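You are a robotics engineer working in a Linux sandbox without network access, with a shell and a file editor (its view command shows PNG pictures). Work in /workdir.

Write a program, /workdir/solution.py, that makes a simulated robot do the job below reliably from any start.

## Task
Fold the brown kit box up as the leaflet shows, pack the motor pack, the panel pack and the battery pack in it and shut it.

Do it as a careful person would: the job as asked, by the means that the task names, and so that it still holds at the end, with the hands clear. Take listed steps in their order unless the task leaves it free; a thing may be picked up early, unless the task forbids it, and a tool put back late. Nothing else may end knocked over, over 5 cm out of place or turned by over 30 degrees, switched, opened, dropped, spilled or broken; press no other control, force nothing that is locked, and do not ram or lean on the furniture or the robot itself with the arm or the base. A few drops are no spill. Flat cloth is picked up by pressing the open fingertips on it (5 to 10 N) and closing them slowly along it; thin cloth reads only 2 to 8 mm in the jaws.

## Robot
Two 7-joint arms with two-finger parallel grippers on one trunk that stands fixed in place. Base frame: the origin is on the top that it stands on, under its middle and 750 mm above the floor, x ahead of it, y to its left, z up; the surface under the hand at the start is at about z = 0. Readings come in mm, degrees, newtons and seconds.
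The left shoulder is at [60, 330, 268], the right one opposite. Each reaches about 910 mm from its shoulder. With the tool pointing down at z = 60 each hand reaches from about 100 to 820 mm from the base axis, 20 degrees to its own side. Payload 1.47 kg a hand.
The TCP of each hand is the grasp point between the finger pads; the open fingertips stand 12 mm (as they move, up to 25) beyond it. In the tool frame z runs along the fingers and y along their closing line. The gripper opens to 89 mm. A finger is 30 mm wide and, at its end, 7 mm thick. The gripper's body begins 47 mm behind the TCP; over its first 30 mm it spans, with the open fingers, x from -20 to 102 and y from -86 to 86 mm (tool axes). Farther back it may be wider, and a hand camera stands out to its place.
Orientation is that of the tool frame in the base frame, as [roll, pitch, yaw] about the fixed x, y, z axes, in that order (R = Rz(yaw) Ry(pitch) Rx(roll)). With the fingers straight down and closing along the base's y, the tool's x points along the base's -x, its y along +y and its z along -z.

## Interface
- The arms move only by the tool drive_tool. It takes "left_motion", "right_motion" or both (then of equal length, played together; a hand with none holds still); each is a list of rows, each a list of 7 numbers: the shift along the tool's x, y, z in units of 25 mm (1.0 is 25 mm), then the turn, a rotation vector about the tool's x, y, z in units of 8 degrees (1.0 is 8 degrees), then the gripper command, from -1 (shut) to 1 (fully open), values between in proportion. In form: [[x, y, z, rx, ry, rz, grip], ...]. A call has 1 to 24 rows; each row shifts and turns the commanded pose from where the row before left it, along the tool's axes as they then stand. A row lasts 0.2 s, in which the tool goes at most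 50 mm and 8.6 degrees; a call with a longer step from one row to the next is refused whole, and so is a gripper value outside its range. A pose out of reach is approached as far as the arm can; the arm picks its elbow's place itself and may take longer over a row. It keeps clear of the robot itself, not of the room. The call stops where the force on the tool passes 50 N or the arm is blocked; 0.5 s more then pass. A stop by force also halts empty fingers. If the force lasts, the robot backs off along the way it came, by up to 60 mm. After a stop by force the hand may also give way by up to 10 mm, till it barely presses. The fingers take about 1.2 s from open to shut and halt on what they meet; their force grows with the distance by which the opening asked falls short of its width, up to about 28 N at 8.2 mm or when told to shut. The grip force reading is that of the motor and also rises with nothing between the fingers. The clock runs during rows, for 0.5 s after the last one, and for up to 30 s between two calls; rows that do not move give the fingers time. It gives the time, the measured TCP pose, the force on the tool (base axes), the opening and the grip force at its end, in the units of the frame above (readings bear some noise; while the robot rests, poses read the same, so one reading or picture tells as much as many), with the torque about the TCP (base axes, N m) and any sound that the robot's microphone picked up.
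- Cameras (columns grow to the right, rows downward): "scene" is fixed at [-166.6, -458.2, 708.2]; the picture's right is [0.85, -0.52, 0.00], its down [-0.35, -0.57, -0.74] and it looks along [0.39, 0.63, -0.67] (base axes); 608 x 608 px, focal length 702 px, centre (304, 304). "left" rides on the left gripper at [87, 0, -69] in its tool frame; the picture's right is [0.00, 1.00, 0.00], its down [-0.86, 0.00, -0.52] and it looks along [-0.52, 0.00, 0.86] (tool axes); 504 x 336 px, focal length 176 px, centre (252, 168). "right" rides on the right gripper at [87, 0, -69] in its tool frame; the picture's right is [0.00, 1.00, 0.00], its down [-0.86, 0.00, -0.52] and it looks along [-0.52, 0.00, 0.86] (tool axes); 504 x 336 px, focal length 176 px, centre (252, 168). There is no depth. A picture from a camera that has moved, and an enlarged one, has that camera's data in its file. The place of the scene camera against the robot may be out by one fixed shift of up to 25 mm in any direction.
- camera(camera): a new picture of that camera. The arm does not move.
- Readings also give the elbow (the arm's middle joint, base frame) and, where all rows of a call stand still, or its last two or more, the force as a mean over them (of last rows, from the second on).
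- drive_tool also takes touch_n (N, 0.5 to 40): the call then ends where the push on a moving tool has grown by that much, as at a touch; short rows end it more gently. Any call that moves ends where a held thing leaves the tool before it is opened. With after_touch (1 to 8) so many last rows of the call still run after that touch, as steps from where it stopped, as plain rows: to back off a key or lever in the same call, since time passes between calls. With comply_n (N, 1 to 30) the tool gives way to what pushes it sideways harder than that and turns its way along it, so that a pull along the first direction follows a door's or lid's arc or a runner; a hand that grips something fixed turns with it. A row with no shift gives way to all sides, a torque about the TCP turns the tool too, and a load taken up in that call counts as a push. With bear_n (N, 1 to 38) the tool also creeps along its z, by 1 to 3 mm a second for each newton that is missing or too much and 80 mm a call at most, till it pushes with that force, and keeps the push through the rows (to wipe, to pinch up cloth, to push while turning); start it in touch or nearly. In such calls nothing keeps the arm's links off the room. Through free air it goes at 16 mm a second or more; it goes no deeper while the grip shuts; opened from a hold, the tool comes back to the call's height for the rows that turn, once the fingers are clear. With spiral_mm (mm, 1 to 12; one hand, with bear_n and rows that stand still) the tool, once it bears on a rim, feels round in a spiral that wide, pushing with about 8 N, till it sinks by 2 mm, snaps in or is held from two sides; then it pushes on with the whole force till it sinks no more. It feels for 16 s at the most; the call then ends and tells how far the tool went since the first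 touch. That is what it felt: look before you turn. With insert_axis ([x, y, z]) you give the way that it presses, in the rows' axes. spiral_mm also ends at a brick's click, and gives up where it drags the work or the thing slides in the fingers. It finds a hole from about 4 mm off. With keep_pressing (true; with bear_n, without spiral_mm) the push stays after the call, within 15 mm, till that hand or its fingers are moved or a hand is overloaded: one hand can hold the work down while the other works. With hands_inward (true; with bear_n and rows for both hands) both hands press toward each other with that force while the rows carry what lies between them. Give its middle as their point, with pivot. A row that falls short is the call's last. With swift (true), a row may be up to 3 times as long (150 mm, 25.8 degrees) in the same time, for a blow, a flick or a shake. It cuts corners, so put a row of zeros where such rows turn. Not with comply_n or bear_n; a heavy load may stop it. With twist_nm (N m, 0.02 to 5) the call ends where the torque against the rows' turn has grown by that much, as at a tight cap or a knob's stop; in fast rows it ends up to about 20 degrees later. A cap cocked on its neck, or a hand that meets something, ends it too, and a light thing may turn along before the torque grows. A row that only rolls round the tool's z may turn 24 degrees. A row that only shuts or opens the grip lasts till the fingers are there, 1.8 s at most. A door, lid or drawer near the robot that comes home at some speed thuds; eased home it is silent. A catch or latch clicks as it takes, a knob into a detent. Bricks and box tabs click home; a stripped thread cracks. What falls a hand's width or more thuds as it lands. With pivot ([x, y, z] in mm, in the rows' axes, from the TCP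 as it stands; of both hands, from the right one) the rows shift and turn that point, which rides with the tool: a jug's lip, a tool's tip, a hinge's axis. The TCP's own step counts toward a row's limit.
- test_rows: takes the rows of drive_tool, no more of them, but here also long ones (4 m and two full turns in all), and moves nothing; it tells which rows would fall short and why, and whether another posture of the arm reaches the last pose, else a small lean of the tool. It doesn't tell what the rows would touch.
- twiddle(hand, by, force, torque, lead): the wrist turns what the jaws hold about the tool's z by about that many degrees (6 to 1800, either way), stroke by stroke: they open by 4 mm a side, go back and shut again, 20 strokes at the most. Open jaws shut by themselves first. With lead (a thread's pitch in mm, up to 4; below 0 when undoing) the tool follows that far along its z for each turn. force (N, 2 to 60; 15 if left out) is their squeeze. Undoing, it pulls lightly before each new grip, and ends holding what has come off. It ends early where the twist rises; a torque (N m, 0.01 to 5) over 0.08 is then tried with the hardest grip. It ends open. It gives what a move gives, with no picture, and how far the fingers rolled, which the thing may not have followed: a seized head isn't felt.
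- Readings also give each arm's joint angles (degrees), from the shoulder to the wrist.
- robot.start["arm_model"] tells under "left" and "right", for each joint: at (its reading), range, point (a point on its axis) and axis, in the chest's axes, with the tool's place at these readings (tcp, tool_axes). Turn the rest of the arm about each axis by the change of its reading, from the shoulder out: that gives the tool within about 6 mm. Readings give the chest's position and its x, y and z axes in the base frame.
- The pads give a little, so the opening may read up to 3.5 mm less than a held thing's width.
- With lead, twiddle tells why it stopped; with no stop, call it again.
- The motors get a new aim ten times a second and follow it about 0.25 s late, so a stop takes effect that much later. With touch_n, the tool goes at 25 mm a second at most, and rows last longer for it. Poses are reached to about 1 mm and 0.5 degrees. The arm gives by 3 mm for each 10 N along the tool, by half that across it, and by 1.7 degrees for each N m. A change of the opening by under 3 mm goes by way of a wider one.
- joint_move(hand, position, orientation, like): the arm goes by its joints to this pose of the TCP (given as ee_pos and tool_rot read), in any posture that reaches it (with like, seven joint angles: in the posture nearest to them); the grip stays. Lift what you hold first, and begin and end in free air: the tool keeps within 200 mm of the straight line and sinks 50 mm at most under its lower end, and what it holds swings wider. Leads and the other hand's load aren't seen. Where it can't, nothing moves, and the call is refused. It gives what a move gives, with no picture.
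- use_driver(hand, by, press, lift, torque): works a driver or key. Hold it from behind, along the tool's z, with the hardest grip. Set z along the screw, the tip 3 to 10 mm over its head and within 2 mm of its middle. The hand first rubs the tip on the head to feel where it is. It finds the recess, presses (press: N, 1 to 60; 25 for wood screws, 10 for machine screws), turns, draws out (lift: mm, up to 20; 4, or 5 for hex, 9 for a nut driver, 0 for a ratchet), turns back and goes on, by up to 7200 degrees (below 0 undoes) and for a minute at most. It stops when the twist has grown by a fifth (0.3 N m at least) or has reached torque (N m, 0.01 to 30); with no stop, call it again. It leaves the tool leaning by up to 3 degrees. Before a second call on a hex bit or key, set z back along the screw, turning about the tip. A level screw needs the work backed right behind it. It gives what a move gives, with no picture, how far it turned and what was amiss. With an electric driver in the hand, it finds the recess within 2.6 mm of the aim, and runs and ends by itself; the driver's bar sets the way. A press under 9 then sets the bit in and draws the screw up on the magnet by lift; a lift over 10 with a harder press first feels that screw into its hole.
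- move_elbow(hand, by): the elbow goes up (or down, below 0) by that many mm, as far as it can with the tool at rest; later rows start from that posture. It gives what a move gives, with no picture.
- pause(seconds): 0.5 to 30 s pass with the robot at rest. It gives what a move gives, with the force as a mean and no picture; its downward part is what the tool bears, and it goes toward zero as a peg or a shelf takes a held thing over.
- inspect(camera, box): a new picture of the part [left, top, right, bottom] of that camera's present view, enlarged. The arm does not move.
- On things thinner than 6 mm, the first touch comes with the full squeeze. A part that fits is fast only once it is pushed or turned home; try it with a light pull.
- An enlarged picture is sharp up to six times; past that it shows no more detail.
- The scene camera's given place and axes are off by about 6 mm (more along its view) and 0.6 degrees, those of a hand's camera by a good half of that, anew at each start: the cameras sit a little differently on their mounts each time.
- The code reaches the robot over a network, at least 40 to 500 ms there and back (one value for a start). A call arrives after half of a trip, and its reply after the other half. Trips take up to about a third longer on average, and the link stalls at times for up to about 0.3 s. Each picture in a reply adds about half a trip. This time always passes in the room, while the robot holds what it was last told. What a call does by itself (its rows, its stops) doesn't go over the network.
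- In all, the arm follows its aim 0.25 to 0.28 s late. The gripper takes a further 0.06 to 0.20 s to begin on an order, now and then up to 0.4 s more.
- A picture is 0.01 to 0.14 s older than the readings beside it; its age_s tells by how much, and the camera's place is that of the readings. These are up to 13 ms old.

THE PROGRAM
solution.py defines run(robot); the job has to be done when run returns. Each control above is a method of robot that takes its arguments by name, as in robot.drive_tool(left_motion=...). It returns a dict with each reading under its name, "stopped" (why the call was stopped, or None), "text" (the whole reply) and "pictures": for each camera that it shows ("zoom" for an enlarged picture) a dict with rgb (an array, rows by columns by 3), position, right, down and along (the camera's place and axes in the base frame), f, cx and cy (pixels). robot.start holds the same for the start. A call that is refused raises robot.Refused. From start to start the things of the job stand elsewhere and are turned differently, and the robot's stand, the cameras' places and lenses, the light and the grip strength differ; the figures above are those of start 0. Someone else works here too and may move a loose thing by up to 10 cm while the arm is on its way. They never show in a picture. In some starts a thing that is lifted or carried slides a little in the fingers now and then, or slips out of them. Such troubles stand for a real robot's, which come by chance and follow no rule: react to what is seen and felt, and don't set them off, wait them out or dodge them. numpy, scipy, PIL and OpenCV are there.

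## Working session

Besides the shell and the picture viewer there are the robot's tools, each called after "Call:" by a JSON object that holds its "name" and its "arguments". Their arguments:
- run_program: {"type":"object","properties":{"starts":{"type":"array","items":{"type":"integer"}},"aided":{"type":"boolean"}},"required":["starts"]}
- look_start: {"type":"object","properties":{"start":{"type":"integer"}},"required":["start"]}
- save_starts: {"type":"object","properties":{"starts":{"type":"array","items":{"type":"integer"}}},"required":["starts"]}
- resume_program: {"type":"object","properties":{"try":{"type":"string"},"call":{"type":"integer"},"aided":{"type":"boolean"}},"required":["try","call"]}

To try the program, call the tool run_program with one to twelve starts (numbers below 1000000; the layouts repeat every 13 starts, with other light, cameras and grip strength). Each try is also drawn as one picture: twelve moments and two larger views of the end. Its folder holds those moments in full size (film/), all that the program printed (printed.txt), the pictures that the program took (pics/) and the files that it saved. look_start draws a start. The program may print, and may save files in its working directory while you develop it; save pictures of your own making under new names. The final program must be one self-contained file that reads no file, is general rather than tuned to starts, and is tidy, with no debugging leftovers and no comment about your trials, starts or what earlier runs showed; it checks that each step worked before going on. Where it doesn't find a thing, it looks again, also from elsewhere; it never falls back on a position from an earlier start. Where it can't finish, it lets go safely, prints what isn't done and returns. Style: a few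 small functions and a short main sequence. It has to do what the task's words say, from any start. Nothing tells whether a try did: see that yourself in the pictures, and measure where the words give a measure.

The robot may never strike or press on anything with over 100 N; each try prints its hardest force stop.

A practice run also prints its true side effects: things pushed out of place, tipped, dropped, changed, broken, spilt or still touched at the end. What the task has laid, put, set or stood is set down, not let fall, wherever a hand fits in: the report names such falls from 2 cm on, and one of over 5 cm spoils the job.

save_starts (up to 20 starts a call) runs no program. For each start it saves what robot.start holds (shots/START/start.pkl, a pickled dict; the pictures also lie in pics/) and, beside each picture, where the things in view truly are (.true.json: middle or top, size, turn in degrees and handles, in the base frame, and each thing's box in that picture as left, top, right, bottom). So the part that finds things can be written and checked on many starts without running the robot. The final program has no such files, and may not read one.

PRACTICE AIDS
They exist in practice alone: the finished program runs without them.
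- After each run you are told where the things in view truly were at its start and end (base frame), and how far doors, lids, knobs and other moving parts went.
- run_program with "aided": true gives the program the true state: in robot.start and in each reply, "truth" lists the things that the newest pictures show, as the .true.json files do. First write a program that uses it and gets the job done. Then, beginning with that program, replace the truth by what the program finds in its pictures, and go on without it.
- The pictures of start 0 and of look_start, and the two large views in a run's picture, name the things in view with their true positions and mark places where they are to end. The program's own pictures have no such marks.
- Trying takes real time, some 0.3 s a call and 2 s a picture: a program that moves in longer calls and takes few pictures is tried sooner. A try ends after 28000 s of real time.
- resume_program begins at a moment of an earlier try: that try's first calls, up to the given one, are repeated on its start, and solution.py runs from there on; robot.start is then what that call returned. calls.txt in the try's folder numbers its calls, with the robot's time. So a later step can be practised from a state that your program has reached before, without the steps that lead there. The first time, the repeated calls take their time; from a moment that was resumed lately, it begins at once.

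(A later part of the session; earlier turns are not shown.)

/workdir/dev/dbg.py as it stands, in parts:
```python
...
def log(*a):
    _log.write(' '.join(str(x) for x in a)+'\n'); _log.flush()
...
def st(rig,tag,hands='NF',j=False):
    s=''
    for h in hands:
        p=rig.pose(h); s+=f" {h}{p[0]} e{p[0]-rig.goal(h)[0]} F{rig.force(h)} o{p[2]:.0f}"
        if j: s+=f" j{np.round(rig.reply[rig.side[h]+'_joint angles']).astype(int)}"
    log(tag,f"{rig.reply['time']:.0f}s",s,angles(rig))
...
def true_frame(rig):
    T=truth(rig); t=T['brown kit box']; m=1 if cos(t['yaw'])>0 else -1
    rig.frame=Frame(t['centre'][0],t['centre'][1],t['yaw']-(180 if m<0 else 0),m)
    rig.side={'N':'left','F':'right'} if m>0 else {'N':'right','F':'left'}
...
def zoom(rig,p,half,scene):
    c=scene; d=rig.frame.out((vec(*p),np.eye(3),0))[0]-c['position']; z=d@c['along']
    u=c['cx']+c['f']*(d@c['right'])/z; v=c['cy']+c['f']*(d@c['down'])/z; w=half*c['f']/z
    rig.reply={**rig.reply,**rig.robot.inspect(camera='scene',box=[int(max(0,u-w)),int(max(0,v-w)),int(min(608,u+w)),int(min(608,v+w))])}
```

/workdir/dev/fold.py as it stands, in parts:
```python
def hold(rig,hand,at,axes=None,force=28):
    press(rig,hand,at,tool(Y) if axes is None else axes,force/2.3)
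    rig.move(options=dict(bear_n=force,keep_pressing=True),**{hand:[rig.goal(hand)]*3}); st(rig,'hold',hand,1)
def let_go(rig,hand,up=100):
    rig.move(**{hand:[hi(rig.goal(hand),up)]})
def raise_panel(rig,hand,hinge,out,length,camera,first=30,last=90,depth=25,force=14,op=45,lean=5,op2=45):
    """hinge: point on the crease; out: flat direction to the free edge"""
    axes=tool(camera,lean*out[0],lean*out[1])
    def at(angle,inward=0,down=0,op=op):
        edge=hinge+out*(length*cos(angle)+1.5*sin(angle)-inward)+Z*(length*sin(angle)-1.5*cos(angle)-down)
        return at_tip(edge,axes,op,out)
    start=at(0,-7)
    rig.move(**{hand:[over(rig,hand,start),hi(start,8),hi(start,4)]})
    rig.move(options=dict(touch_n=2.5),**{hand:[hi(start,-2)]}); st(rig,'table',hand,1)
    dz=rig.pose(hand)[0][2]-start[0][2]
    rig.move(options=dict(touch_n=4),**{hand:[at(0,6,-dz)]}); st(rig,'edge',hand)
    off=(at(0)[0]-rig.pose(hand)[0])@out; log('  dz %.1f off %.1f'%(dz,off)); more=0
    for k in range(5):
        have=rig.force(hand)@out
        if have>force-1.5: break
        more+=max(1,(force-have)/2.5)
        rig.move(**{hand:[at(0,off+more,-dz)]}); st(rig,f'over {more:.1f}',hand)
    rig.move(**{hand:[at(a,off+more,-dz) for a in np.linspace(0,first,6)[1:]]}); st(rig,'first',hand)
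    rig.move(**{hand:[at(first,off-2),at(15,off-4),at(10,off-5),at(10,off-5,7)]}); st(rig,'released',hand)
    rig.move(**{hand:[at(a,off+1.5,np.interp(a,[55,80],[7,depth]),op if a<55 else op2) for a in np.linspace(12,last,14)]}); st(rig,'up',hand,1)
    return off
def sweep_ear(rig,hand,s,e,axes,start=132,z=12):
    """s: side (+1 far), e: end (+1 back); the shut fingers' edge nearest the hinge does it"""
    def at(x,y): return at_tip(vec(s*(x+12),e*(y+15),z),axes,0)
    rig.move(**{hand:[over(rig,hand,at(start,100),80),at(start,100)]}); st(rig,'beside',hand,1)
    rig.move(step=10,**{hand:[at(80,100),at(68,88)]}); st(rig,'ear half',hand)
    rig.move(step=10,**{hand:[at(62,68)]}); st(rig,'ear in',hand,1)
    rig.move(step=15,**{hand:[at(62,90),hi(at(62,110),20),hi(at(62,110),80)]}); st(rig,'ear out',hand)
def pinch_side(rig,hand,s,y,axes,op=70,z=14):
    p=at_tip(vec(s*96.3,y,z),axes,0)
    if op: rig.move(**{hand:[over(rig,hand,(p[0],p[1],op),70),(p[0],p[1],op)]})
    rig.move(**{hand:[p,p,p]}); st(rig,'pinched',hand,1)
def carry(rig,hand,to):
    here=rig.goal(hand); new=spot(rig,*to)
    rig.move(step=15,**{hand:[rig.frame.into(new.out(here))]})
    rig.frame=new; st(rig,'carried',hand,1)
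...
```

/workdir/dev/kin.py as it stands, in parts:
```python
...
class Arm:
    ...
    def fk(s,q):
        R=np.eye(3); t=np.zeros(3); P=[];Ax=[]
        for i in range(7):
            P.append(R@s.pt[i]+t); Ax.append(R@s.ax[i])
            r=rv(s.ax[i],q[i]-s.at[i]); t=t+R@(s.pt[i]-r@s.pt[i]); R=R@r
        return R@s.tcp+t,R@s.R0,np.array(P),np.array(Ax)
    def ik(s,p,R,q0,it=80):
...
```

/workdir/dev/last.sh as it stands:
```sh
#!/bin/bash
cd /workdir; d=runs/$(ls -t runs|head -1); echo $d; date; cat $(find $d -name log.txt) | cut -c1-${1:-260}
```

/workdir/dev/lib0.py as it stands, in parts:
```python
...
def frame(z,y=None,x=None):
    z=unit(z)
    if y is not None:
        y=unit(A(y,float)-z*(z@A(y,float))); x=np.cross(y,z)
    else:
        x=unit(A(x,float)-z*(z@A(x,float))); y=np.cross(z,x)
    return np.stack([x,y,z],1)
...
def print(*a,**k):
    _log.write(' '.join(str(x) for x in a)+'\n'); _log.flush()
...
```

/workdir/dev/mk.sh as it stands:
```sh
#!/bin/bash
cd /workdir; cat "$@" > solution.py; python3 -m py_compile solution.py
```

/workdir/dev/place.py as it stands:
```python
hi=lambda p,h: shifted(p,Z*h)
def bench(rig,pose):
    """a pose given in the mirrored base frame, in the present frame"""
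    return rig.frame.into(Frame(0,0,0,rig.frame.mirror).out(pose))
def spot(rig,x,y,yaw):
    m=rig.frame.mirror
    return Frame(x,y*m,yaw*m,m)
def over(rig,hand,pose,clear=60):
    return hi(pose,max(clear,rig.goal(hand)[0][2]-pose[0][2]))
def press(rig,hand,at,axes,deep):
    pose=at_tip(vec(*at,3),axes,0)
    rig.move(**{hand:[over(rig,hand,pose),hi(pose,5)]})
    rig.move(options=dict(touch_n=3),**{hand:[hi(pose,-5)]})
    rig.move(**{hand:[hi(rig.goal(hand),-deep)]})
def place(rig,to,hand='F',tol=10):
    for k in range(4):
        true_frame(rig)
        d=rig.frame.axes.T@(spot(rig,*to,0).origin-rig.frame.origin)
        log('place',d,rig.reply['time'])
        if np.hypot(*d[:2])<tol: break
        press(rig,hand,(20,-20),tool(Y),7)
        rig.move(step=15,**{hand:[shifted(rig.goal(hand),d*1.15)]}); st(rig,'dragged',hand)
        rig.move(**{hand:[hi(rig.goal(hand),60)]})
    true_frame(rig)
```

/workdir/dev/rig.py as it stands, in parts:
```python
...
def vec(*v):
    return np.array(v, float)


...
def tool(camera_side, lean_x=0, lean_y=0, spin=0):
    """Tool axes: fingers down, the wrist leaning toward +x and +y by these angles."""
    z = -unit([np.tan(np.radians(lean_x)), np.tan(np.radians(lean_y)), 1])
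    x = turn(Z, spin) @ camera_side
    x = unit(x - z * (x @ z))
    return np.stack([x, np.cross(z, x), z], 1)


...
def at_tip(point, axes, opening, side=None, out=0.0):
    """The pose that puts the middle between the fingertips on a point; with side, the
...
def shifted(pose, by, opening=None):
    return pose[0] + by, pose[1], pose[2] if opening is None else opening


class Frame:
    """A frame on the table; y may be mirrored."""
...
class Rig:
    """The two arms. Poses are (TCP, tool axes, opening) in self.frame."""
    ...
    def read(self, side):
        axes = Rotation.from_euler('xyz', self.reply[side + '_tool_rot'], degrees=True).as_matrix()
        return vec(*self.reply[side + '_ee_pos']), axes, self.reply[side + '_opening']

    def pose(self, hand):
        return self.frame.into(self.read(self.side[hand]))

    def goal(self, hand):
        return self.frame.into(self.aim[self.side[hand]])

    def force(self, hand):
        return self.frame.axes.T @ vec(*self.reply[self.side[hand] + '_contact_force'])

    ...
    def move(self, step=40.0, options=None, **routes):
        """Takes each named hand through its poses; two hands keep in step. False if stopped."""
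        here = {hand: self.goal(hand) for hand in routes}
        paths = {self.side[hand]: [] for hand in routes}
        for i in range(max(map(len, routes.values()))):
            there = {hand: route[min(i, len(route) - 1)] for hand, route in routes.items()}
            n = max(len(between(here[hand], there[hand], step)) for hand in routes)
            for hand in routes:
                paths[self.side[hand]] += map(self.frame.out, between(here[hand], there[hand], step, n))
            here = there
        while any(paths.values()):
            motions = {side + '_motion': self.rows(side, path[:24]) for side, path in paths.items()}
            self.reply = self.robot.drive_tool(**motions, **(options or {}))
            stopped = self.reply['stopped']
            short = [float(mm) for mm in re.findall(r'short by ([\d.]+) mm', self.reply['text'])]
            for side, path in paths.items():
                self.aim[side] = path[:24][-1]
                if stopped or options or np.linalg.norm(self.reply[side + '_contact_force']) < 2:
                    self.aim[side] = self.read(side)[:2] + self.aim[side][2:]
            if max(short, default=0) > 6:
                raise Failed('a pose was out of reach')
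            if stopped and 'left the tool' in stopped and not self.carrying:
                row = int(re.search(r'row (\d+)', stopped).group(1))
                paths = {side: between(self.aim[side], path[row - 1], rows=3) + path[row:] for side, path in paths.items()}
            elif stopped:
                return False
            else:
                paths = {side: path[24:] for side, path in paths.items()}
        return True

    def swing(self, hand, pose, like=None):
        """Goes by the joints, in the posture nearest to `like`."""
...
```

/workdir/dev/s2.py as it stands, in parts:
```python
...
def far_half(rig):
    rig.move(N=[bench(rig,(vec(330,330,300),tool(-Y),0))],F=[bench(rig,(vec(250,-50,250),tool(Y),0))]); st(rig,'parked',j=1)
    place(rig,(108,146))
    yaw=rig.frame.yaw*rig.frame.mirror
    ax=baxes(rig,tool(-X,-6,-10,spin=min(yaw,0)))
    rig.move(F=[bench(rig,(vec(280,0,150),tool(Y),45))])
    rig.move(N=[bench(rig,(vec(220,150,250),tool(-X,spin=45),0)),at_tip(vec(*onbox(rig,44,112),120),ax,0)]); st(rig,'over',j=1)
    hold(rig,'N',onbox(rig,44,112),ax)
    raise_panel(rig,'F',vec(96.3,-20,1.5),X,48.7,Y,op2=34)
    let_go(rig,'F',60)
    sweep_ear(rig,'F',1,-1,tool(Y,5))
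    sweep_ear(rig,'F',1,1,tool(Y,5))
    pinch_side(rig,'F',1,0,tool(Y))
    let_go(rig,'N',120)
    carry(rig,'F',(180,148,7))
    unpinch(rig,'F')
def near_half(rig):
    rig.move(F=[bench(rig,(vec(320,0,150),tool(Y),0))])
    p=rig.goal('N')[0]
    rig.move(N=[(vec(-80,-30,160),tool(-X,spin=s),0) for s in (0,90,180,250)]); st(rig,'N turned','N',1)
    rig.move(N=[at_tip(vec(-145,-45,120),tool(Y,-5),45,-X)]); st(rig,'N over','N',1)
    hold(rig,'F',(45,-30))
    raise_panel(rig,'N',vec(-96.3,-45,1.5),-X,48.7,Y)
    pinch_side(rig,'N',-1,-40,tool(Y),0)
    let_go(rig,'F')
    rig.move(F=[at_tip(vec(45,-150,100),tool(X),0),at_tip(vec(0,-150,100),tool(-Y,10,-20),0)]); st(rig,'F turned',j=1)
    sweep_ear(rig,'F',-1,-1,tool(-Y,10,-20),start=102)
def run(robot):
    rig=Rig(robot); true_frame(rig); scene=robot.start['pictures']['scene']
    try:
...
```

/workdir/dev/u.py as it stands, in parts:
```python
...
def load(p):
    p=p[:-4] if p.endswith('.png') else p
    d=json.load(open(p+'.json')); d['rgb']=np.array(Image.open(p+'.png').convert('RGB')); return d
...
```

Call:
{"name": "run_program", "arguments": {"starts": [3], "aided": true}}

```text
start 3: the program ran to its end; ended at 87 s after 52 calls; force stops 2, the hardest at 52 N; side effects: kit box is still touched; picture: runs/020_start3/film.png
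truly, at the start (base frame, mm): brown kit box middle [174.0, 145.0, 2.0], turned -12.0 degrees; motor pack middle [197.0, -169.0, 22.0], turned -63.0 degrees; brown kit box inside top [174.0, 147.0, 3.0], turned -12.0 degrees; panel pack middle [270.0, -140.0, 17.0], turned -72.0 degrees; battery pack middle [342.0, -111.0, 18.0], turned -60.0 degrees; box leaflet middle [473.0, 211.0, 133.0], turned -81.0 degrees; brown kit box right back ear middle [312.0, 213.0, 2.0], turned to 0.0 degrees (shut 90.0, open 0.0); brown kit box right side middle [292.0, 120.0, 2.0], turned to 0.0 degrees (shut 90.0, open 0.0); brown kit box right lid wing middle [321.0, 307.0, 2.0], turned to 0.0 degrees (shut 90.0, open 0.0); pack board middle [270.0, -140.0, 4.0], turned -68.0 degrees; brown kit box right front ear middle [272.0, 25.0, 2.0], turned to -0.0 degrees (shut 90.0, open 0.0); brown kit box back wall middle [194.0, 239.0, 2.0], turned to -0.0 degrees (shut 90.0, open 0.0); brown kit box lid middle [213.0, 327.0, 2.0], turned to 0.0 degrees (shut 90.0, open 0.0); brown kit box lid flap middle [231.0, 411.0, 2.0], turned to 0.0 degrees (shut 90.0, open 0.0); brown kit box front wall middle [154.0, 52.0, 2.0], turned to -0.0 degrees (shut 90.0, open 0.0); brown kit box wall top middle [148.0, 25.0, 2.0], turned to -0.0 degrees (shut 90.0, open 0.0)
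truly, at the end (base frame, mm): brown kit box middle [163.0, 150.0, 2.0], turned 7.0 degrees; brown kit box inside top [162.0, 151.0, 3.0], turned 7.0 degrees; panel pack middle [270.0, -140.0, 17.0], turned -72.0 degrees; battery pack middle [342.0, -111.0, 18.0], turned -60.0 degrees; brown kit box left front ear middle [55.0, 38.0, 2.0], turned to 0.3 degrees (shut 90.0, open 0.0); brown kit box left side middle [43.0, 135.0, 2.0], turned to 0.3 degrees (shut 90.0, open 0.0); brown kit box right side middle [274.0, 164.0, 20.0], turned to 48.8 degrees (shut 90.0, open 0.0); brown kit box right front ear middle [270.0, 73.0, 33.0], turned to 43.8 degrees (shut 90.0, open 0.0); brown kit box front wall middle [174.0, 55.0, 2.0], turned to 0.2 degrees (shut 90.0, open 0.0); brown kit box wall top middle [178.0, 28.0, 2.0], turned to 0.0 degrees (shut 90.0, open 0.0); brown kit box right back ear middle [249.0, 249.0, 32.0], turned to 44.4 degrees (shut 90.0, open 0.0); brown kit box inner wall middle [181.0, 1.0, 2.0], turned to 0.0 degrees (shut 90.0, open 0.0); brown kit box back wall middle [151.0, 245.0, 2.0], turned to 0.0 degrees (shut 90.0, open 0.0); brown kit box right lid wing middle [248.0, 351.0, 2.0], turned to 0.1 degrees (shut 90.0, open 0.0); brown kit box lid middle [140.0, 335.0, 2.0], turned to -0.0 degrees (shut 90.0, open 0.0); box leaflet middle [473.0, 211.0, 133.0], turned -81.0 degrees
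truly, parts that move: brown kit box right back ear turns from 90 (shut) to 0 (open) degrees: 0 at the start, 0 to 90.3 on the way, 44.4 at the end; brown kit box right side turns from 90 (shut) to 0 (open) degrees: 0 at the start, 0 to 89.3 on the way, 48.8 at the end; brown kit box right lid wing turns from 90 (shut) to 0 (open) degrees: 0 at the start, 0 to 0.1 on the way, 0.1 at the end; brown kit box right front ear turns from 90 (shut) to 0 (open) degrees: -0 at the start, -0 to 91.2 on the way, 43.8 at the end; brown kit box back wall turns from 90 (shut) to 0 (open) degrees: -0 at the start, -0.1 to 0.1 on the way, 0 at the end; brown kit box lid turns from 90 (shut) to 0 (open) degrees: 0 at the start, 0 to 0 on the way, -0 at the end; brown kit box lid flap turns from 90 (shut) to 0 (open) degrees: 0 at the start, 0 to 0 on the way, 0 at the end; brown kit box front wall turns from 90 (shut) to 0 (open) degrees: -0 at the start, -0 to 0.4 on the way, 0.2 at the end
```

```bash
cd /workdir && dev/last.sh 230
```

```text
runs/020_start3
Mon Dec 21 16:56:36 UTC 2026
parked 3s  N[114.8 213.5 298.3] e[0. 0. 0.] F[-0.5  0.9  0. ] o0 j[ 12 -42  -9 141  -6  81 -83] F[ 114.8 -175.1  249.3] e[0. 0. 0.] F[0.3 0.1 0.1] o0 j[ 70 -27 -12 138  -6  68 -28]  box[0 0 2] 0 t0
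place [-64.8 -12.7   0. ] 2.8
dragged 10s  F[-51.9 -29.5  27.2] e[3.5 5.9 6.8] F[ 4.   0.3 10.4] o0  box[-50  -1   2] -4 t0
place [-13.5 -11.1   0. ] 10.7
dragged 15s  F[  7.1 -28.9  27.4] e[1.3 4.9 7.1] F[ 3.5  2.4 10.1] o0  box[-12  -3   2] -1 t0
place [-2.1 -6.9  0. ] 15.9
over 21s  N[-55.7 -59.9 144.6] e[0. 0. 0.] F[-1.6 -0.6  0.7] o0 j[  70  -42   29  161   14   68 -113] F[203.1 -96.6 149.6] e[ 0.2  0.4 -0.1] F[-0.2  0.6  0.6] o45 j[ 65  -8  -8 139  -2  48 -32]  box[0 0 2] 0 t0
   ! stopped in row 1 (left hand): the force on the tool passed its limit at 52 N (the readings are from after the stop); the commanded pose is now the measured one
hold 26s  N[-54.  -65.8  26.4] e[0. 0. 0.] F[-1.8  9.7 33.9] o0 j[  63  -14   38  168   11   36 -107]  box[0 0 2] 0 t0
table 29s  F[131.8 -19.8  25.8] e[0. 0. 0.] F[0.1 0.9 0.1] o45 j[ 67  19   0 131   9  32 -14]  box[ 0 -1  2] 0 t0
edge 31s  F[123.8 -19.7  26. ] e[0. 0. 0.] F[1.3 0.6 0.2] o45  box[ 0 -1  2] 0 t0
  dz 0.5 off 0.9
over 5.1 32s  F[122.8 -19.6  25.7] e[ 4.1  0.4 -0.1] F[ 7.6  1.5 -0.3] o46  box[ 0 -1  2] 0 t0
over 7.6 32s  F[122.3 -19.6  25.5] e[ 6.2  0.4 -0.3] F[9.5 0.5 0.5] o47  box[-1 -1  2] 0 t0
over 9.5 33s  F[121.4 -19.9  25.3] e[ 7.1  0.1 -0.5] F[12.6  1.3  0. ] o47  box[-1 -1  2] 0 t0
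first 35s  F[114.7 -20.6  49.5] e[ 6.2 -0.6 -0.9] F[ 8.8 -1.1  0.8] o47 fs=30 box[-1 -1  2] 0 t0
released 36s  F[128.9 -20.6  26. ] e[0. 0. 0.] F[ 1.1 -0.7  1.4] o45 fs=9 box[-1 -1  2] 0 t0
up 40s  F[ 83.3 -18.7  51.6] e[2.7 1.3 0.5] F[5.9 0.5 1.7] o35 j[ 70  15   2 131   7  34  -6] fs=85 box[-2 -2  2] 1 t0
   ! stopped in row 2 (left hand): the force on the tool passed its limit at 50 N (the readings are from after the stop); the commanded pose is now the measured one
beside 42s  F[ 149.1 -116.6   36.6] e[0. 0. 0.] F[0.2 0.6 0. ] o0 j[ 63   4   0 150  11  28 -20] fs=42 box[ 0 -2  2] 0 t0
ear half 45s  F[  80.  -103.4   34.2] e[-2.1 -0.4 -2.1] F[ 1.  -2.5  3.8] o0 ffe=57 fs=83 box[-1 -2  2] 1 t0
ear in 46s  F[ 74.7 -83.6  33.3] e[0. 0. 0.] F[-0.  -0.2  0.7] o0 j[ 68   8   6 145   8  27  -6] ffe=91 fs=50 box[-2 -2  2] 1 t0
ear out 48s  F[  76.8 -125.1  116.6] e[0. 0. 0.] F[-0.6  0.1  0.4] o0 ffe=44 fs=42 box[-2 -2  2] 1 t0
beside 51s  F[142.7 115.   35.7] e[0. 0. 0.] F[ 0.4 -0.3 -0.4] o0 j[ 66  38   0  96   7  46 -11] ffe=44 fs=42 box[-2 -2  2] 1 t0
ear half 53s  F[ 82.9 106.3  38.9] e[0.7 3.3 2.6] F[0.5 1.5 2.6] o0 fbe=60 ffe=44 fs=65 box[-3 -1  2] 2 t0
ear in 54s  F[76.7 83.8 37.6] e[0. 0. 0.] F[0.5 0.5 1. ] o0 j[ 72  32   2 106   6  42  -4] fbe=90 ffe=44 fs=50 box[-2 -3  2] 1 t0
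ear out 57s  F[ 77.8 124.2 115.4] e[0. 0. 0.] F[-0.3  0.1 -0.1] o0 fbe=45 ffe=44 fs=43 box[-2 -3  2] 1 t0
pinched 60s  F[91.9  2.7 42.6] e[-4.4  2.7  4.2] F[-3.4  0.3  7.8] o3 j[ 74  19  -1 127   1  34  -2] fbe=44 ffe=44 fs=89 box[-5  0  2] 1 t0
carried 63s  F[94.8  2.9 42.4] e[-1.5  2.9  4. ] F[-4.  -1.1 10.3] o3 j[ 64  28   3 113  -1  40 -30] fbe=44 ffe=44 fs=89 box[-2  1  2] 0 t0
N turned 76s  N[-79.7 -29.  159.7] e[0. 0. 0.] F[-0.2 -0.7 -0.1] o0 j[ 12 -88  54 162  54  98 103] fbe=44 ffe=44 fs=49 box[-19   0   2] 0 t0
N over 78s  N[-124.7  -44.2  146.3] e[0. 0. 0.] F[ 0.4 -0.5  0.9] o45 j[ 18 -98  61 160  62 104 133] ffe=44 fs=49 box[-19   0   2] 0 t0
hold 83s  F[ 45.9 -28.3  26.8] e[0. 0. 0.] F[-5.3 -7.9 27.8] o0 j[ 65  22   5 125  -4  32 -25] fbe=44 ffe=44 fs=49 box[-18   4   2] 0 t0
   ! left hand out of reach, approached as far as the arm can: row 1 (row 1: the arm would meet the robot's body; short by 7.0 mm and 1.0 degrees)
FAILED a pose was out of reach
```

```bash
cd /workdir && cat > dev/fam.py <<'E'
import sys; sys.path.insert(0,'/workdir/dev')
from kin import *
from rig import *
np.set_printoptions(precision=0,suppress=True,linewidth=200)
def fam(h,pose,q0,steps=range(-60,61,15)):
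    a=Arm(h); rng=a.rng.copy(); a.rng=a.rng+np.array([-1,1])*1.0
    q=a.ik(pose[0],pose[1],np.radians(q0),200)
    if q is None: print('no ik'); return
    out=[]
    for sgn in (-1,1):
        p=q.copy()
        for k in range(0,60):
            if k%6==0 and (k or sgn>0):
                x,R,P,Ax=a.fk(p); m=np.degrees(np.minimum(p-rng[:,0],rng[:,1]-p)); out.append((sgn*k,np.degrees(p),P[3],P[5],m.min()))
            x,R,P,Ax=a.fk(p); J=np.r_[np.cross(Ax,x-P).T/300,Ax.T]; n=np.linalg.svd(J)[2][-1]
            if k==0: n=n*np.sign(n[0])*sgn
            else: n=n*np.sign(n@last)
            last=n; p2=a.ik(pose[0],pose[1],p+n*0.06)
            if p2 is None: break
            p=p2
    for o in sorted(out,key=lambda o:o[0]):
        if o[4]>-3 and o[2][2]>400: print('  q',o[1],'elbow',o[2],'wrist',o[3],'margin %.0f'%o[4])
if __name__=='__main__':
    print(np.degrees(Arm('left').rng).T)
    B=Frame(180,148,7)
    for z in (0,120):
        print('near +y',z); fam('left',B.out(at_tip(vec(-145,-45,z),tool(Y,-5),45,-X)),[52,-21,41,175,34,25,155])
    print('near 90'); fam('left',B.out(at_tip(vec(-96,-45,25),tool(Y,-5),34,-X)),[52,-21,41,175,34,25,155])
    print('near -y'); fam('left',B.out(at_tip(vec(-145,-20,0),tool(-Y,-5),45,-X)),[90,-21,0,175,0,25,0])
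E
python3 dev/fam.py
```

```text
[[-175. -116. -175.   -3. -175.  -95. -175.]
 [ 175.  118.  175.  181.  175.  178.  175.]]
near +y 0
  q [ 29. -56.  85. 168.  72.  54. 144.] elbow [-174.  401.  437.] wrist [-12. 141. 267.] margin 13
  q [ 32. -43.  81. 169.  64.  43. 149.] elbow [-131.  388.  489.] wrist [ -7. 145. 268.] margin 12
  q [ 37. -32.  74. 170.  53.  34. 156.] elbow [-87. 376. 523.] wrist [  1. 151. 268.] margin 11
  q [ 43. -26.  65. 172.  42.  28. 164.] elbow [-49. 368. 542.] wrist [ 11. 155. 269.] margin 9
  q [ 51. -21.  53. 173.  30.  25. 172.] elbow [-21. 364. 553.] wrist [ 21. 159. 270.] margin 3
near +y 120
  q [ 37. -68.  54. 163.  46.  76. 150.] elbow [-173.  454.  405.] wrist [ -6. 146. 388.] margin 18
  q [ 46. -59.  48. 164.  37.  68. 158.] elbow [-128.  472.  450.] wrist [  3. 152. 389.] margin 17
  q [ 56. -52.  39. 165.  28.  63. 166.] elbow [-81. 482. 482.] wrist [ 13. 157. 390.] margin 9
  q [ 67. -47.  28. 166.  18.  59. 175.] elbow [-34. 487. 502.] wrist [ 24. 160. 391.] margin 0
near 90
  q [ 23. -63.  78. 169.  69.  63. 134.] elbow [-197.  385.  409.] wrist [ 23. 137. 292.] margin 12
  q [ 28. -51.  73. 170.  61.  51. 139.] elbow [-157.  387.  464.] wrist [ 28. 142. 292.] margin 11
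  q [ 34. -41.  65. 171.  51.  43. 146.] elbow [-113.  388.  503.] wrist [ 34. 148. 293.] margin 10
  q [ 41. -34.  55. 172.  40.  37. 154.] elbow [-73. 390. 527.] wrist [ 42. 155. 294.] margin 9
  q [ 50. -30.  44. 173.  29.  33. 162.] elbow [-40. 392. 541.] wrist [ 51. 160. 295.] margin 8
  q [ 59. -27.  32. 174.  17.  31. 169.] elbow [-12. 395. 550.] wrist [ 61. 163. 295.] margin 6
  q [ 68. -25.  19. 175.   6.  30. 177.] elbow [ 14. 397. 554.] wrist [ 70. 166. 296.] margin -2
near -y
  q [ 38. -58.  83. 173.  73.  56. -34.] elbow [-165.  440.  429.] wrist [-12. 168. 267.] margin 8
  q [ 41. -46.  77. 174.  65.  45. -29.] elbow [-125.  425.  481.] wrist [ -7. 172. 268.] margin 7
  q [ 47. -36.  69. 175.  55.  36. -22.] elbow [-83. 412. 516.] wrist [  0. 177. 269.] margin 6
  q [ 54. -30.  58. 176.  44.  30. -15.] elbow [-47. 402. 536.] wrist [  9. 181. 269.] margin 5
  q [ 62. -26.  46. 178.  32.  27.  -7.] elbow [-18. 397. 548.] wrist [ 19. 184. 270.] margin 3
  q [ 70. -24.  34. 178.  20.  25.   0.] elbow [  6. 393. 554.] wrist [ 29. 186. 271.] margin 3
  q [ 78. -22.  22. 179.   8.  24.   8.] elbow [ 28. 391. 558.] wrist [ 38. 186. 272.] margin 2
  q [ 86. -22.   9. 179.  -4.  23.  15.] elbow [ 48. 389. 560.] wrist [ 48. 186. 273.] margin 2
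  q [ 95. -21.  -4. 179. -16.  24.  22.] elbow [ 68. 387. 560.] wrist [ 58. 184. 274.] margin 2
  q [104. -21. -17. 178. -27.  25.  29.] elbow [ 89. 385. 559.] wrist [ 66. 181. 274.] margin 3
  q [114. -23. -30. 177. -37.  28.  36.] elbow [113. 384. 556.] wrist [ 74. 177. 275.] margin 4
  q [124. -25. -43. 176. -46.  31.  42.] elbow [140. 384. 550.] wrist [ 81. 173. 275.] margin 5
  q [134. -29. -56. 175. -56.  36.  48.] elbow [174. 385. 538.] wrist [ 87. 168. 276.] margin 6
  q [142. -37. -67. 174. -64.  44.  54.] elbow [216. 389. 514.] wrist [ 93. 162. 277.] margin 7
  q [149. -48. -75. 173. -72.  54.  59.] elbow [265. 394. 475.] wrist [ 97. 157. 277.] margin 8
  q [153. -61. -80. 172. -79.  67.  62.] elbow [308. 399. 418.] wrist [ 99. 154. 277.] margin 9
```

```bash
cd /workdir && python3 - <<'E'
import json,glob
for n in range(13):
    for f in sorted(glob.glob(f'shots/{n}/pics/*true.json')):
        T=json.load(open(f))['things']
        z=[(t['name'][:10],t['foot_top_z']) for t in T if t['name'] in('brown kit box','pack board')]
        if z: print(n,z); break
E
cat >> dev/dbg.py <<'E'
class Count:
    def __init__(s,r,n=0): s.r=r; s.n=n; s.start=r.start; s.Refused=r.Refused
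    def __getattr__(s,k):
        f=getattr(s.r,k)
        def g(**a):
            s.n+=1
            return f(**a)
        return g
def stages(robot,*fs):
    rig=Rig(Count(robot)); true_frame(rig)
    rig.scene=(robot.start['pictures'].get('scene') or robot.camera(camera='scene')['pictures']['scene'])
    try:
        for f in fs:
            f(rig); log('====',f.__name__,'done, calls',rig.robot.n)
    except (Failed,robot.Refused) as e: log('FAILED',e); st(rig,'at',j=1)
    zoom(rig,(0,0,30),220,rig.scene)
E
python3 - <<'E'
s=open('/workdir/dev/fold.py').read()
a=s.index('def hold'); b=s.index('def let_go')
s=s[:a]+'''def lean_on(rig,hand,way,force,stiff):
    """pushes along `way` till the push is that hard; how far the aim went"""
    more=0
    for k in range(5):
        have=-rig.force(hand)@way
        if have>force-1.5: break
        d=max(1,(force-have)/stiff); more+=d
        p=shifted(rig.goal(hand),way*d); rig.move(**{hand:[p]}); rig.aim[rig.side[hand]]=rig.frame.out(p)
    st(rig,f'lean {k} {more:.1f}',hand)
def hold(rig,hand,at,axes=None,force=26):
    pose=at_tip(vec(*at,3),tool(Y) if axes is None else axes,0)
    rig.move(**{hand:[over(rig,hand,pose),hi(pose,8),hi(pose,2),hi(pose,-5)]})
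    lean_on(rig,hand,-Z,force,2.6); st(rig,'hold',hand,1)
'''+s[b:]
a=s.index("    start=at(0,-7)"); b=s.index("    rig.move(**{hand:[at(a,off+more")
s=s[:a]+'''    start=at(0,-7)
    rig.move(**{hand:[over(rig,hand,start),hi(start,8),hi(start,3),hi(start,-2)]}); st(rig,'table',hand,1)
    dz=rig.pose(hand)[0][2]-start[0][2]
    rig.move(step=4,**{hand:[at(0,-7,-dz),at(0,6,-dz)]}); st(rig,'edge',hand)
    lean_on(rig,hand,-out,force,2.2)
    off=(at(0)[0]-rig.pose(hand)[0])@out-1.5; more=(at(0,off)[0]-rig.goal(hand)[0])@out; log('  dz %.1f off %.1f more %.1f'%(dz,off,more))
'''+s[b:]
open('/workdir/dev/fold.py','w').write(s)
s=open('/workdir/dev/s2.py').read()
s=s.replace("carry(rig,'F',(180,148,7))","carry(rig,'F',(196,150,7))")
a=s.index("def near_half")
s=s[:a]+'''def near_half(rig):
    true_frame(rig)
    rig.move(F=[bench(rig,(vec(320,0,150),tool(Y),0))])
    rig.swing('N',at_tip(vec(-145,-45,120),tool(Y,-5),45,-X),[46,-59,48,164,37,68,158]); st(rig,'N over','N',1)
    hold(rig,'F',(45,-30))
    raise_panel(rig,'N',vec(-96.3,-45,1.5),-X,48.7,Y,op2=34)
    pinch_side(rig,'N',-1,-40,tool(Y),0)
    let_go(rig,'F')
    rig.move(F=[at_tip(vec(45,-150,100),tool(X),0),at_tip(vec(0,-150,100),tool(-Y,10,-20),0)]); st(rig,'F turned',j=1)
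    sweep_ear(rig,'F',-1,-1,tool(-Y,10,-20),start=102)
def run(robot):
    stages(robot,far_half,near_half)
'''
open('/workdir/dev/s2.py','w').write(s)
E
dev/mk.sh dev/rig.py dev/dbg.py dev/place.py dev/fold.py dev/s2.py
```

```text
0 [('brown kit ', [0.0, 3.0]), ('pack board', [0.0, 8.0])]
1 [('brown kit ', [0.0, 3.0]), ('pack board', [0.0, 8.0])]
2 [('brown kit ', [0.0, 3.0]), ('pack board', [0.0, 8.0])]
3 [('brown kit ', [0.0, 3.0]), ('pack board', [0.0, 8.0])]
4 [('brown kit ', [0.0, 3.0]), ('pack board', [0.0, 8.0])]
5 [('brown kit ', [0.0, 3.0]), ('pack board', [0.0, 8.0])]
6 [('brown kit ', [0.0, 3.0]), ('pack board', [0.0, 8.0])]
7 [('brown kit ', [0.0, 3.0])]
8 [('brown kit ', [0.0, 3.0]), ('pack board', [0.0, 8.0])]
9 [('brown kit ', [0.0, 3.0]), ('pack board', [0.0, 8.0])]
10 [('brown kit ', [0.0, 3.0]), ('pack board', [0.0, 8.0])]
11 [('brown kit ', [0.0, 3.0]), ('pack board', [0.0, 8.0])]
12 [('brown kit ', [0.0, 3.0]), ('pack board', [0.0, 8.0])]
```

Call:
{"name": "run_program", "arguments": {"starts": [3], "aided": true}}

```text
start 3: the program ran to its end; ended at 77 s after 44 calls; force stops 1, the hardest at 50 N; side effects: kit box is still touched; picture: runs/021_start3/film.png
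truly, at the start (base frame, mm): brown kit box middle [174.0, 145.0, 2.0], turned -12.0 degrees; motor pack middle [197.0, -169.0, 22.0], turned -63.0 degrees; brown kit box inside top [174.0, 147.0, 3.0], turned -12.0 degrees; panel pack middle [270.0, -140.0, 17.0], turned -72.0 degrees; battery pack middle [342.0, -111.0, 18.0], turned -60.0 degrees; box leaflet middle [473.0, 211.0, 133.0], turned -81.0 degrees; brown kit box right back ear middle [312.0, 213.0, 2.0], turned to 0.0 degrees (shut 90.0, open 0.0); brown kit box right side middle [292.0, 120.0, 2.0], turned to 0.0 degrees (shut 90.0, open 0.0); brown kit box right lid wing middle [321.0, 307.0, 2.0], turned to 0.0 degrees (shut 90.0, open 0.0); pack board middle [270.0, -140.0, 4.0], turned -68.0 degrees; brown kit box right front ear middle [272.0, 25.0, 2.0], turned to -0.0 degrees (shut 90.0, open 0.0); brown kit box back wall middle [194.0, 239.0, 2.0], turned to -0.0 degrees (shut 90.0, open 0.0); brown kit box lid middle [213.0, 327.0, 2.0], turned to 0.0 degrees (shut 90.0, open 0.0); brown kit box lid flap middle [231.0, 411.0, 2.0], turned to 0.0 degrees (shut 90.0, open 0.0); brown kit box front wall middle [154.0, 52.0, 2.0], turned to -0.0 degrees (shut 90.0, open 0.0); brown kit box wall top middle [148.0, 25.0, 2.0], turned to -0.0 degrees (shut 90.0, open 0.0)
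truly, at the end (base frame, mm): brown kit box middle [188.0, 126.0, 2.0], turned 21.0 degrees; brown kit box inside top [187.0, 127.0, 3.0], turned 21.0 degrees; panel pack middle [270.0, -140.0, 17.0], turned -72.0 degrees; battery pack middle [342.0, -111.0, 18.0], turned -60.0 degrees; brown kit box right side middle [298.0, 168.0, 13.0], turned to 27.7 degrees (shut 90.0, open 0.0); brown kit box front wall middle [222.0, 36.0, 2.0], turned to 0.0 degrees (shut 90.0, open 0.0); brown kit box right front ear middle [322.0, 81.0, 30.0], turned to 42.1 degrees (shut 90.0, open 0.0); brown kit box wall top middle [232.0, 11.0, 2.0], turned to 0.0 degrees (shut 90.0, open 0.0); brown kit box left side middle [75.0, 83.0, 2.0], turned to 0.8 degrees (shut 90.0, open 0.0); brown kit box left front ear middle [110.0, -8.0, 2.0], turned to 0.2 degrees (shut 90.0, open 0.0); brown kit box inner wall middle [242.0, -14.0, 2.0], turned to 0.0 degrees (shut 90.0, open 0.0); brown kit box back wall middle [154.0, 215.0, 2.0], turned to 0.0 degrees (shut 90.0, open 0.0); brown kit box right back ear middle [263.0, 257.0, 13.0], turned to 1.1 degrees (shut 90.0, open 0.0); brown kit box left back ear middle [41.0, 172.0, 2.0], turned to 0.3 degrees (shut 90.0, open 0.0); brown kit box lid middle [121.0, 300.0, 2.0], turned to -0.0 degrees (shut 90.0, open 0.0); brown kit box right lid wing middle [223.0, 342.0, 2.0], turned to 0.2 degrees (shut 90.0, open 0.0)
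truly, parts that move: brown kit box right back ear turns from 90 (shut) to 0 (open) degrees: 0 at the start, 0 to 7.6 on the way, 1.1 at the end; brown kit box right side turns from 90 (shut) to 0 (open) degrees: 0 at the start, 0 to 85.5 on the way, 27.7 at the end; brown kit box right lid wing turns from 90 (shut) to 0 (open) degrees: 0 at the start, 0 to 0.2 on the way, 0.2 at the end; brown kit box right front ear turns from 90 (shut) to 0 (open) degrees: -0 at the start, -0 to 88.9 on the way, 42.1 at the end; brown kit box back wall turns from 90 (shut) to 0 (open) degrees: -0 at the start, -0.2 to -0 on the way, 0 at the end; brown kit box lid turns from 90 (shut) to 0 (open) degrees: 0 at the start, 0 to 0 on the way, -0 at the end; brown kit box lid flap turns from 90 (shut) to 0 (open) degrees: 0 at the start, 0 to 0 on the way, 0 at the end; brown kit box front wall turns from 90 (shut) to 0 (open) degrees: -0 at the start, -0 to 0.4 on the way, 0 at the end
```

```bash
cd /workdir && dev/last.sh 230
```

```text
runs/021_start3
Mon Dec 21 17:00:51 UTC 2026
parked 3s  N[114.8 213.1 298.7] e[0. 0. 0.] F[-0.4  0.8  0. ] o0 j[ 12 -42  -9 140  -6  82 -84] F[ 114.9 -175.   249.7] e[0. 0. 0.] F[0.4 0.1 0.1] o0 j[ 70 -27 -12 139  -6  68 -29]  box[0 0 2] 0 t0
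place [-64.8 -12.7   0. ] 3.0
dragged 10s  F[-52.9 -30.3  27.2] e[2.4 4.9 6.9] F[ 4.  -1.3 12.3] o0  box[-55  -5   2] -4 t0
place [-8.  -8.5  0. ] 10.9
dragged 15s  F[ 13.6 -25.5  27.2] e[1.1 4.7 6.9] F[ 2.7  2.  10.5] o0  box[-5 -1  2] -1 t0
place [-3.3 -6.2  0. ] 16.0
over 22s  N[-56.8 -60.4 145.5] e[0. 0. 0.] F[-0.6 -0.3  0.6] o0 j[  70  -42   29  161   14   68 -114] F[201.4 -96.1 149. ] e[-0.6  0.3 -0.2] F[-0.7  0.6 -0.4] o45 j[ 66  -8  -9 139  -2  48 -32]  box[0 0 2] 0 t0
lean 0 0.0 23s  N[-55.8 -63.8  26.9] e[-0.  -1.6  5. ] F[-0.   8.4 25.7] o0  box[0 0 2] 0 t0
hold 23s  N[-55.8 -63.8  26.9] e[-0.  -1.6  5. ] F[-0.   8.4 25.7] o0 j[  63  -15   39  168   11   35 -106]  box[0 0 2] 0 t0
table 26s  F[131.8 -17.6  26. ] e[0. 0. 0.] F[-0.2  0.2  0.9] o45 j[ 71  19  -4 130  12  32 -16]  box[0 0 2] 0 t0
edge 27s  F[122.6 -19.9  25.7] e[ 4.   0.1 -0.3] F[4.8 1.8 2.2] o46  box[0 0 2] 0 t0
lean 3 6.9 30s  F[120.4 -19.8  25.3] e[ 8.7  0.2 -0.7] F[13.6  0.4  2. ] o48  box[-2 -1  2] 1 t0
  dz 0.7 off 2.7 more 10.2
first 31s  F[113.2 -20.3  50.2] e[ 7.3 -0.3 -0.4] F[12.   2.   2.6] o47 fs=32 box[-2 -1  2] 1 t0
released 33s  F[126.  -20.9  25.8] e[-0.4 -0.9 -1. ] F[-0.  -0.9  3. ] o45 fs=10 box[-2 -2  2] 0 t0
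up 36s  F[ 82.8 -19.3  50.5] e[ 4.   0.7 -0.6] F[ 5.8  1.  -0.6] o35 j[ 75  15  -2 132   9  34  -8] fs=85 box[-2 -2  2] 0 t0
   ! stopped in row 2 (left hand): the force on the tool passed its limit at 50 N (the readings are from after the stop); the commanded pose is now the measured one
beside 39s  F[ 148.5 -119.2   35.1] e[0. 0. 0.] F[-0.4 -0.   0.1] o0 j[ 67   4  -4 150  11  28 -20] fs=43 box[-1 -3  2] 0 t0
ear half 41s  F[  80.9 -100.8   36.4] e[0. 0. 0.] F[ 0.8 -0.7  1. ] o0 ffe=61 fs=79 box[-3 -1  2] 1 t0
ear in 42s  F[ 76.3 -83.9  35. ] e[0. 0. 0.] F[0.9 0.5 0.1] o0 j[ 72   8   1 145  10  27  -8] ffe=89 fs=51 box[-3 -1  2] 2 t0
ear out 45s  F[  76.4 -125.   116.6] e[0. 0. 0.] F[-0.6 -0.3 -0.7] o0 ffe=43 fs=42 box[-3  0  2] 2 t0
beside 47s  F[144.5 115.3  36.5] e[0. 0. 0.] F[ 0.2 -0.9  1.1] o0 j[ 69  38  -4  97  10  47 -14] ffe=43 fs=42 box[-3  0  2] 2 t0
ear half 50s  F[ 82.2 104.4  37. ] e[0. 0. 0.] F[ 1.   0.8 -0.4] o0 fbe=8 ffe=42 fs=58 box[-36  -7   2] 9 t0
ear in 51s  F[74.5 82.8 36.1] e[0. 0. 0.] F[ 0.8  1.1 -1.1] o0 j[ 75  32  -2 107   9  41  -6] ffe=42 fs=62 box[-44 -12   2] 9 t0
ear out 53s  F[ 77.4 124.1 116.4] e[0. 0. 0.] F[0.2 0.1 1. ] o0 ffe=42 fs=43 box[-47 -10   2] 11 t0
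pinched 57s  F[96.2 -0.5 39.3] e[0. 0. 0.] F[-0.6  0.5  0.8] o0 j[ 76  19  -4 128   2  33  -2] ffe=42 fs=14 box[-44 -10   2] 10 t0
carried 60s  F[98.1 -2.8 37.4] e[0. 0. 0.] F[ 0.2 -0.4  1.4] o0 j[ 66  29  -2 112   2  39 -34] ffe=42 fs=12 box[-46 -13   2] 9 t0
==== far_half done, calls 36
N over 71s  N[-125.1  -44.9  145.5] e[0. 0. 0.] F[0.  0.  0.4] o0 j[ 30 -48  56 155  37  63 167] ffe=42 fs=28 box[0 0 2] 0 t0
lean 3 9.6 76s  F[ 45.4 -27.9  26.8] e[ 0.4  2.1 14. ] F[-6.8 -6.4 26.5] o0 ffe=42 fs=28 box[1 1 2] 0 t0
hold 76s  F[ 45.4 -27.9  26.8] e[ 0.4  2.1 14. ] F[-6.8 -6.4 26.5] o0 j[ 68  21   0 127   0  32 -43] ffe=42 fs=28 box[1 1 2] 0 t0
   ! left hand out of reach, approached as far as the arm can: row 4 (row 4: the arm would meet the robot's body; short by 28.0 mm and 0.0 degrees)
   ! stopped in row 4 (left hand): the arm was blocked (arm near the robot's body); the commanded pose is now the measured one
FAILED a pose was out of reach
at 77s  N[-131.7  -46.8   98.7] e[0. 0. 0.] F[-1.3  0.1  0.4] o45 j[ 26 -44  67 157  45  55 165] F[ 45.4 -27.8  27.2] e[ 0.4  2.2 14.4] F[-0.8 -0.7  2.3] o0 j[ 68  21   0 126   0  32 -43] ffe=42 fs=28 box[1 1 2] 0 t0
```

```bash
cd /workdir && cat runs/021_start3/calls.txt | cut -c1-200 | sed -n 12,30p; ls runs/021_start3 runs/021_start3/film runs/021_start3/pics | head -40
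```

```text
12 18.0 s drive_tool
13 21.5 s drive_tool
14 23.4 s drive_tool
15 25.7 s drive_tool
16 27.3 s drive_tool
17 28.1 s drive_tool
18 28.9 s drive_tool
19 29.7 s drive_tool
20 31.3 s drive_tool
21 32.8 s drive_tool
22 36.2 s drive_tool
23 37.3 s drive_tool
24 39.1 s drive_tool
25 41.3 s drive_tool
26 42.3 s drive_tool
27 44.7 s drive_tool
28 47.4 s drive_tool
29 49.6 s drive_tool
30 50.8 s drive_tool
runs/021_start3:
calls.txt
film
film.png
log.txt
pics
printed.txt
solution.py

runs/021_start3/film:
00_0s.png
01_6s.png
02_12s.png
03_24s.png
04_29s.png
05_36s.png
06_41s.png
07_47s.png
08_53s.png
09_71s.png
10_77s.png
11_77s.png

runs/021_start3/pics:
000_left.json
000_left.png
000_right.json
000_right.png
000_scene.json
000_scene.png
056_zoom.json
056_zoom.png
```

View /workdir/runs/021_start3/film.png

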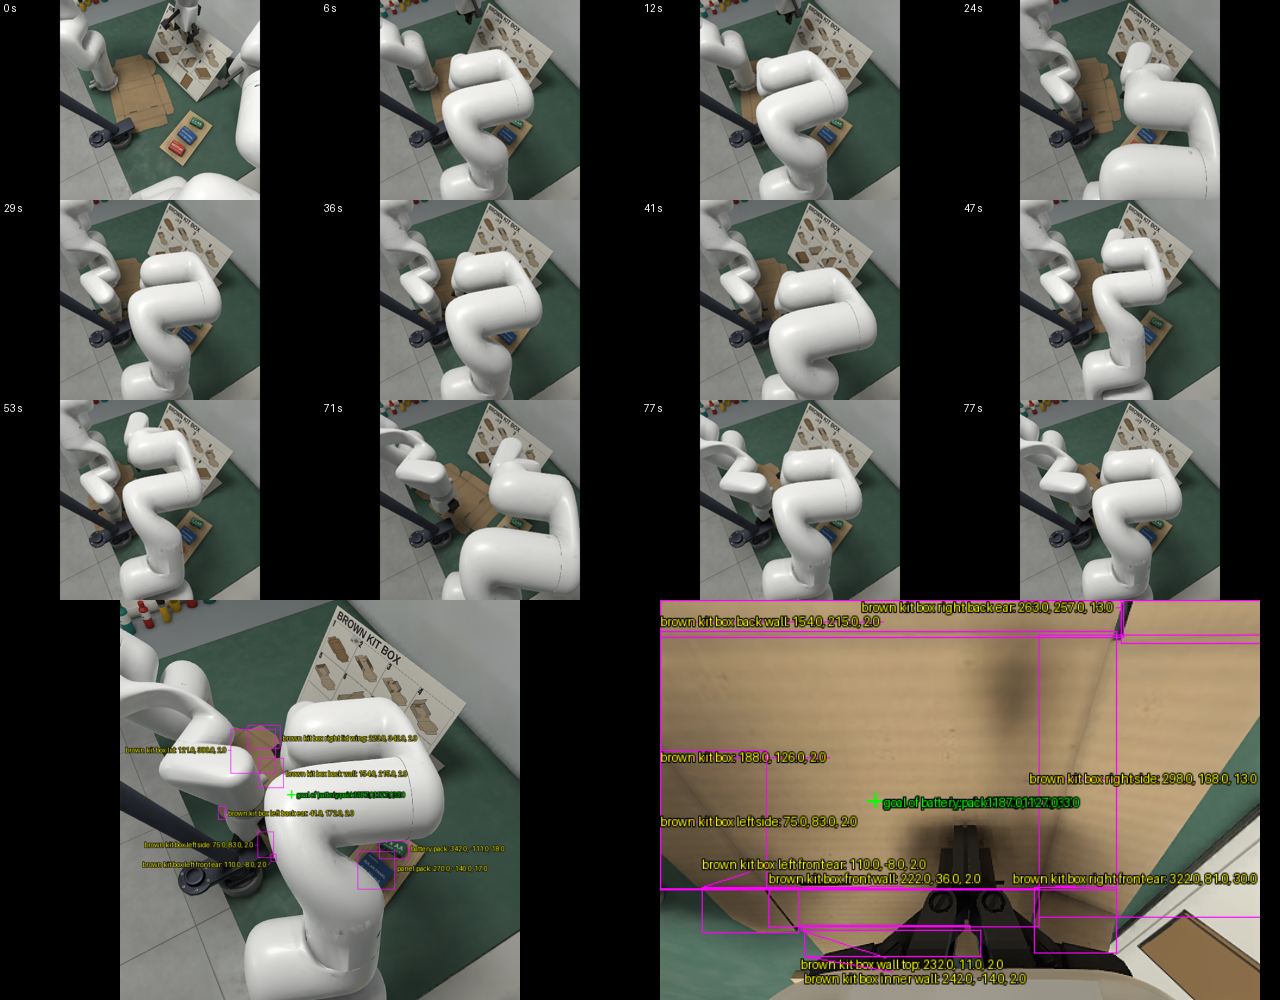

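```bash
cd /workdir && python3 - <<'E'
s=open('/workdir/dev/rig.py').read()
s=s.replace("""            if max(short""","""            if stopped:
                self.aim = {side: self.read(side)[:2] + aim[2:] for side, aim in self.aim.items()}
            if max(short""")
open('/workdir/dev/rig.py','w').write(s)
s=open('/workdir/dev/fold.py').read()
s=s.replace("    return off\n","    return lambda: rig.move(**{hand:[at(a,off,np.interp(a,[40,80],[7,depth]),op2) for a in (75,60,45)]+[at(40,off-6,7,op2),hi(at(40,off-6,7,op2),60)]})\n")
open('/workdir/dev/fold.py','w').write(s)
s=open('/workdir/dev/s2.py').read()
s=s.replace("""X,48.7,Y,op2=34)
    let_go(rig,'F',60)""","""X,48.7,Y,op2=34)()
    st(rig,'let go')""")
open('/workdir/dev/s2.py','w').write(s)
E
dev/mk.sh dev/rig.py dev/dbg.py dev/place.py dev/fold.py dev/s2.py
```

```text
(no output)
```

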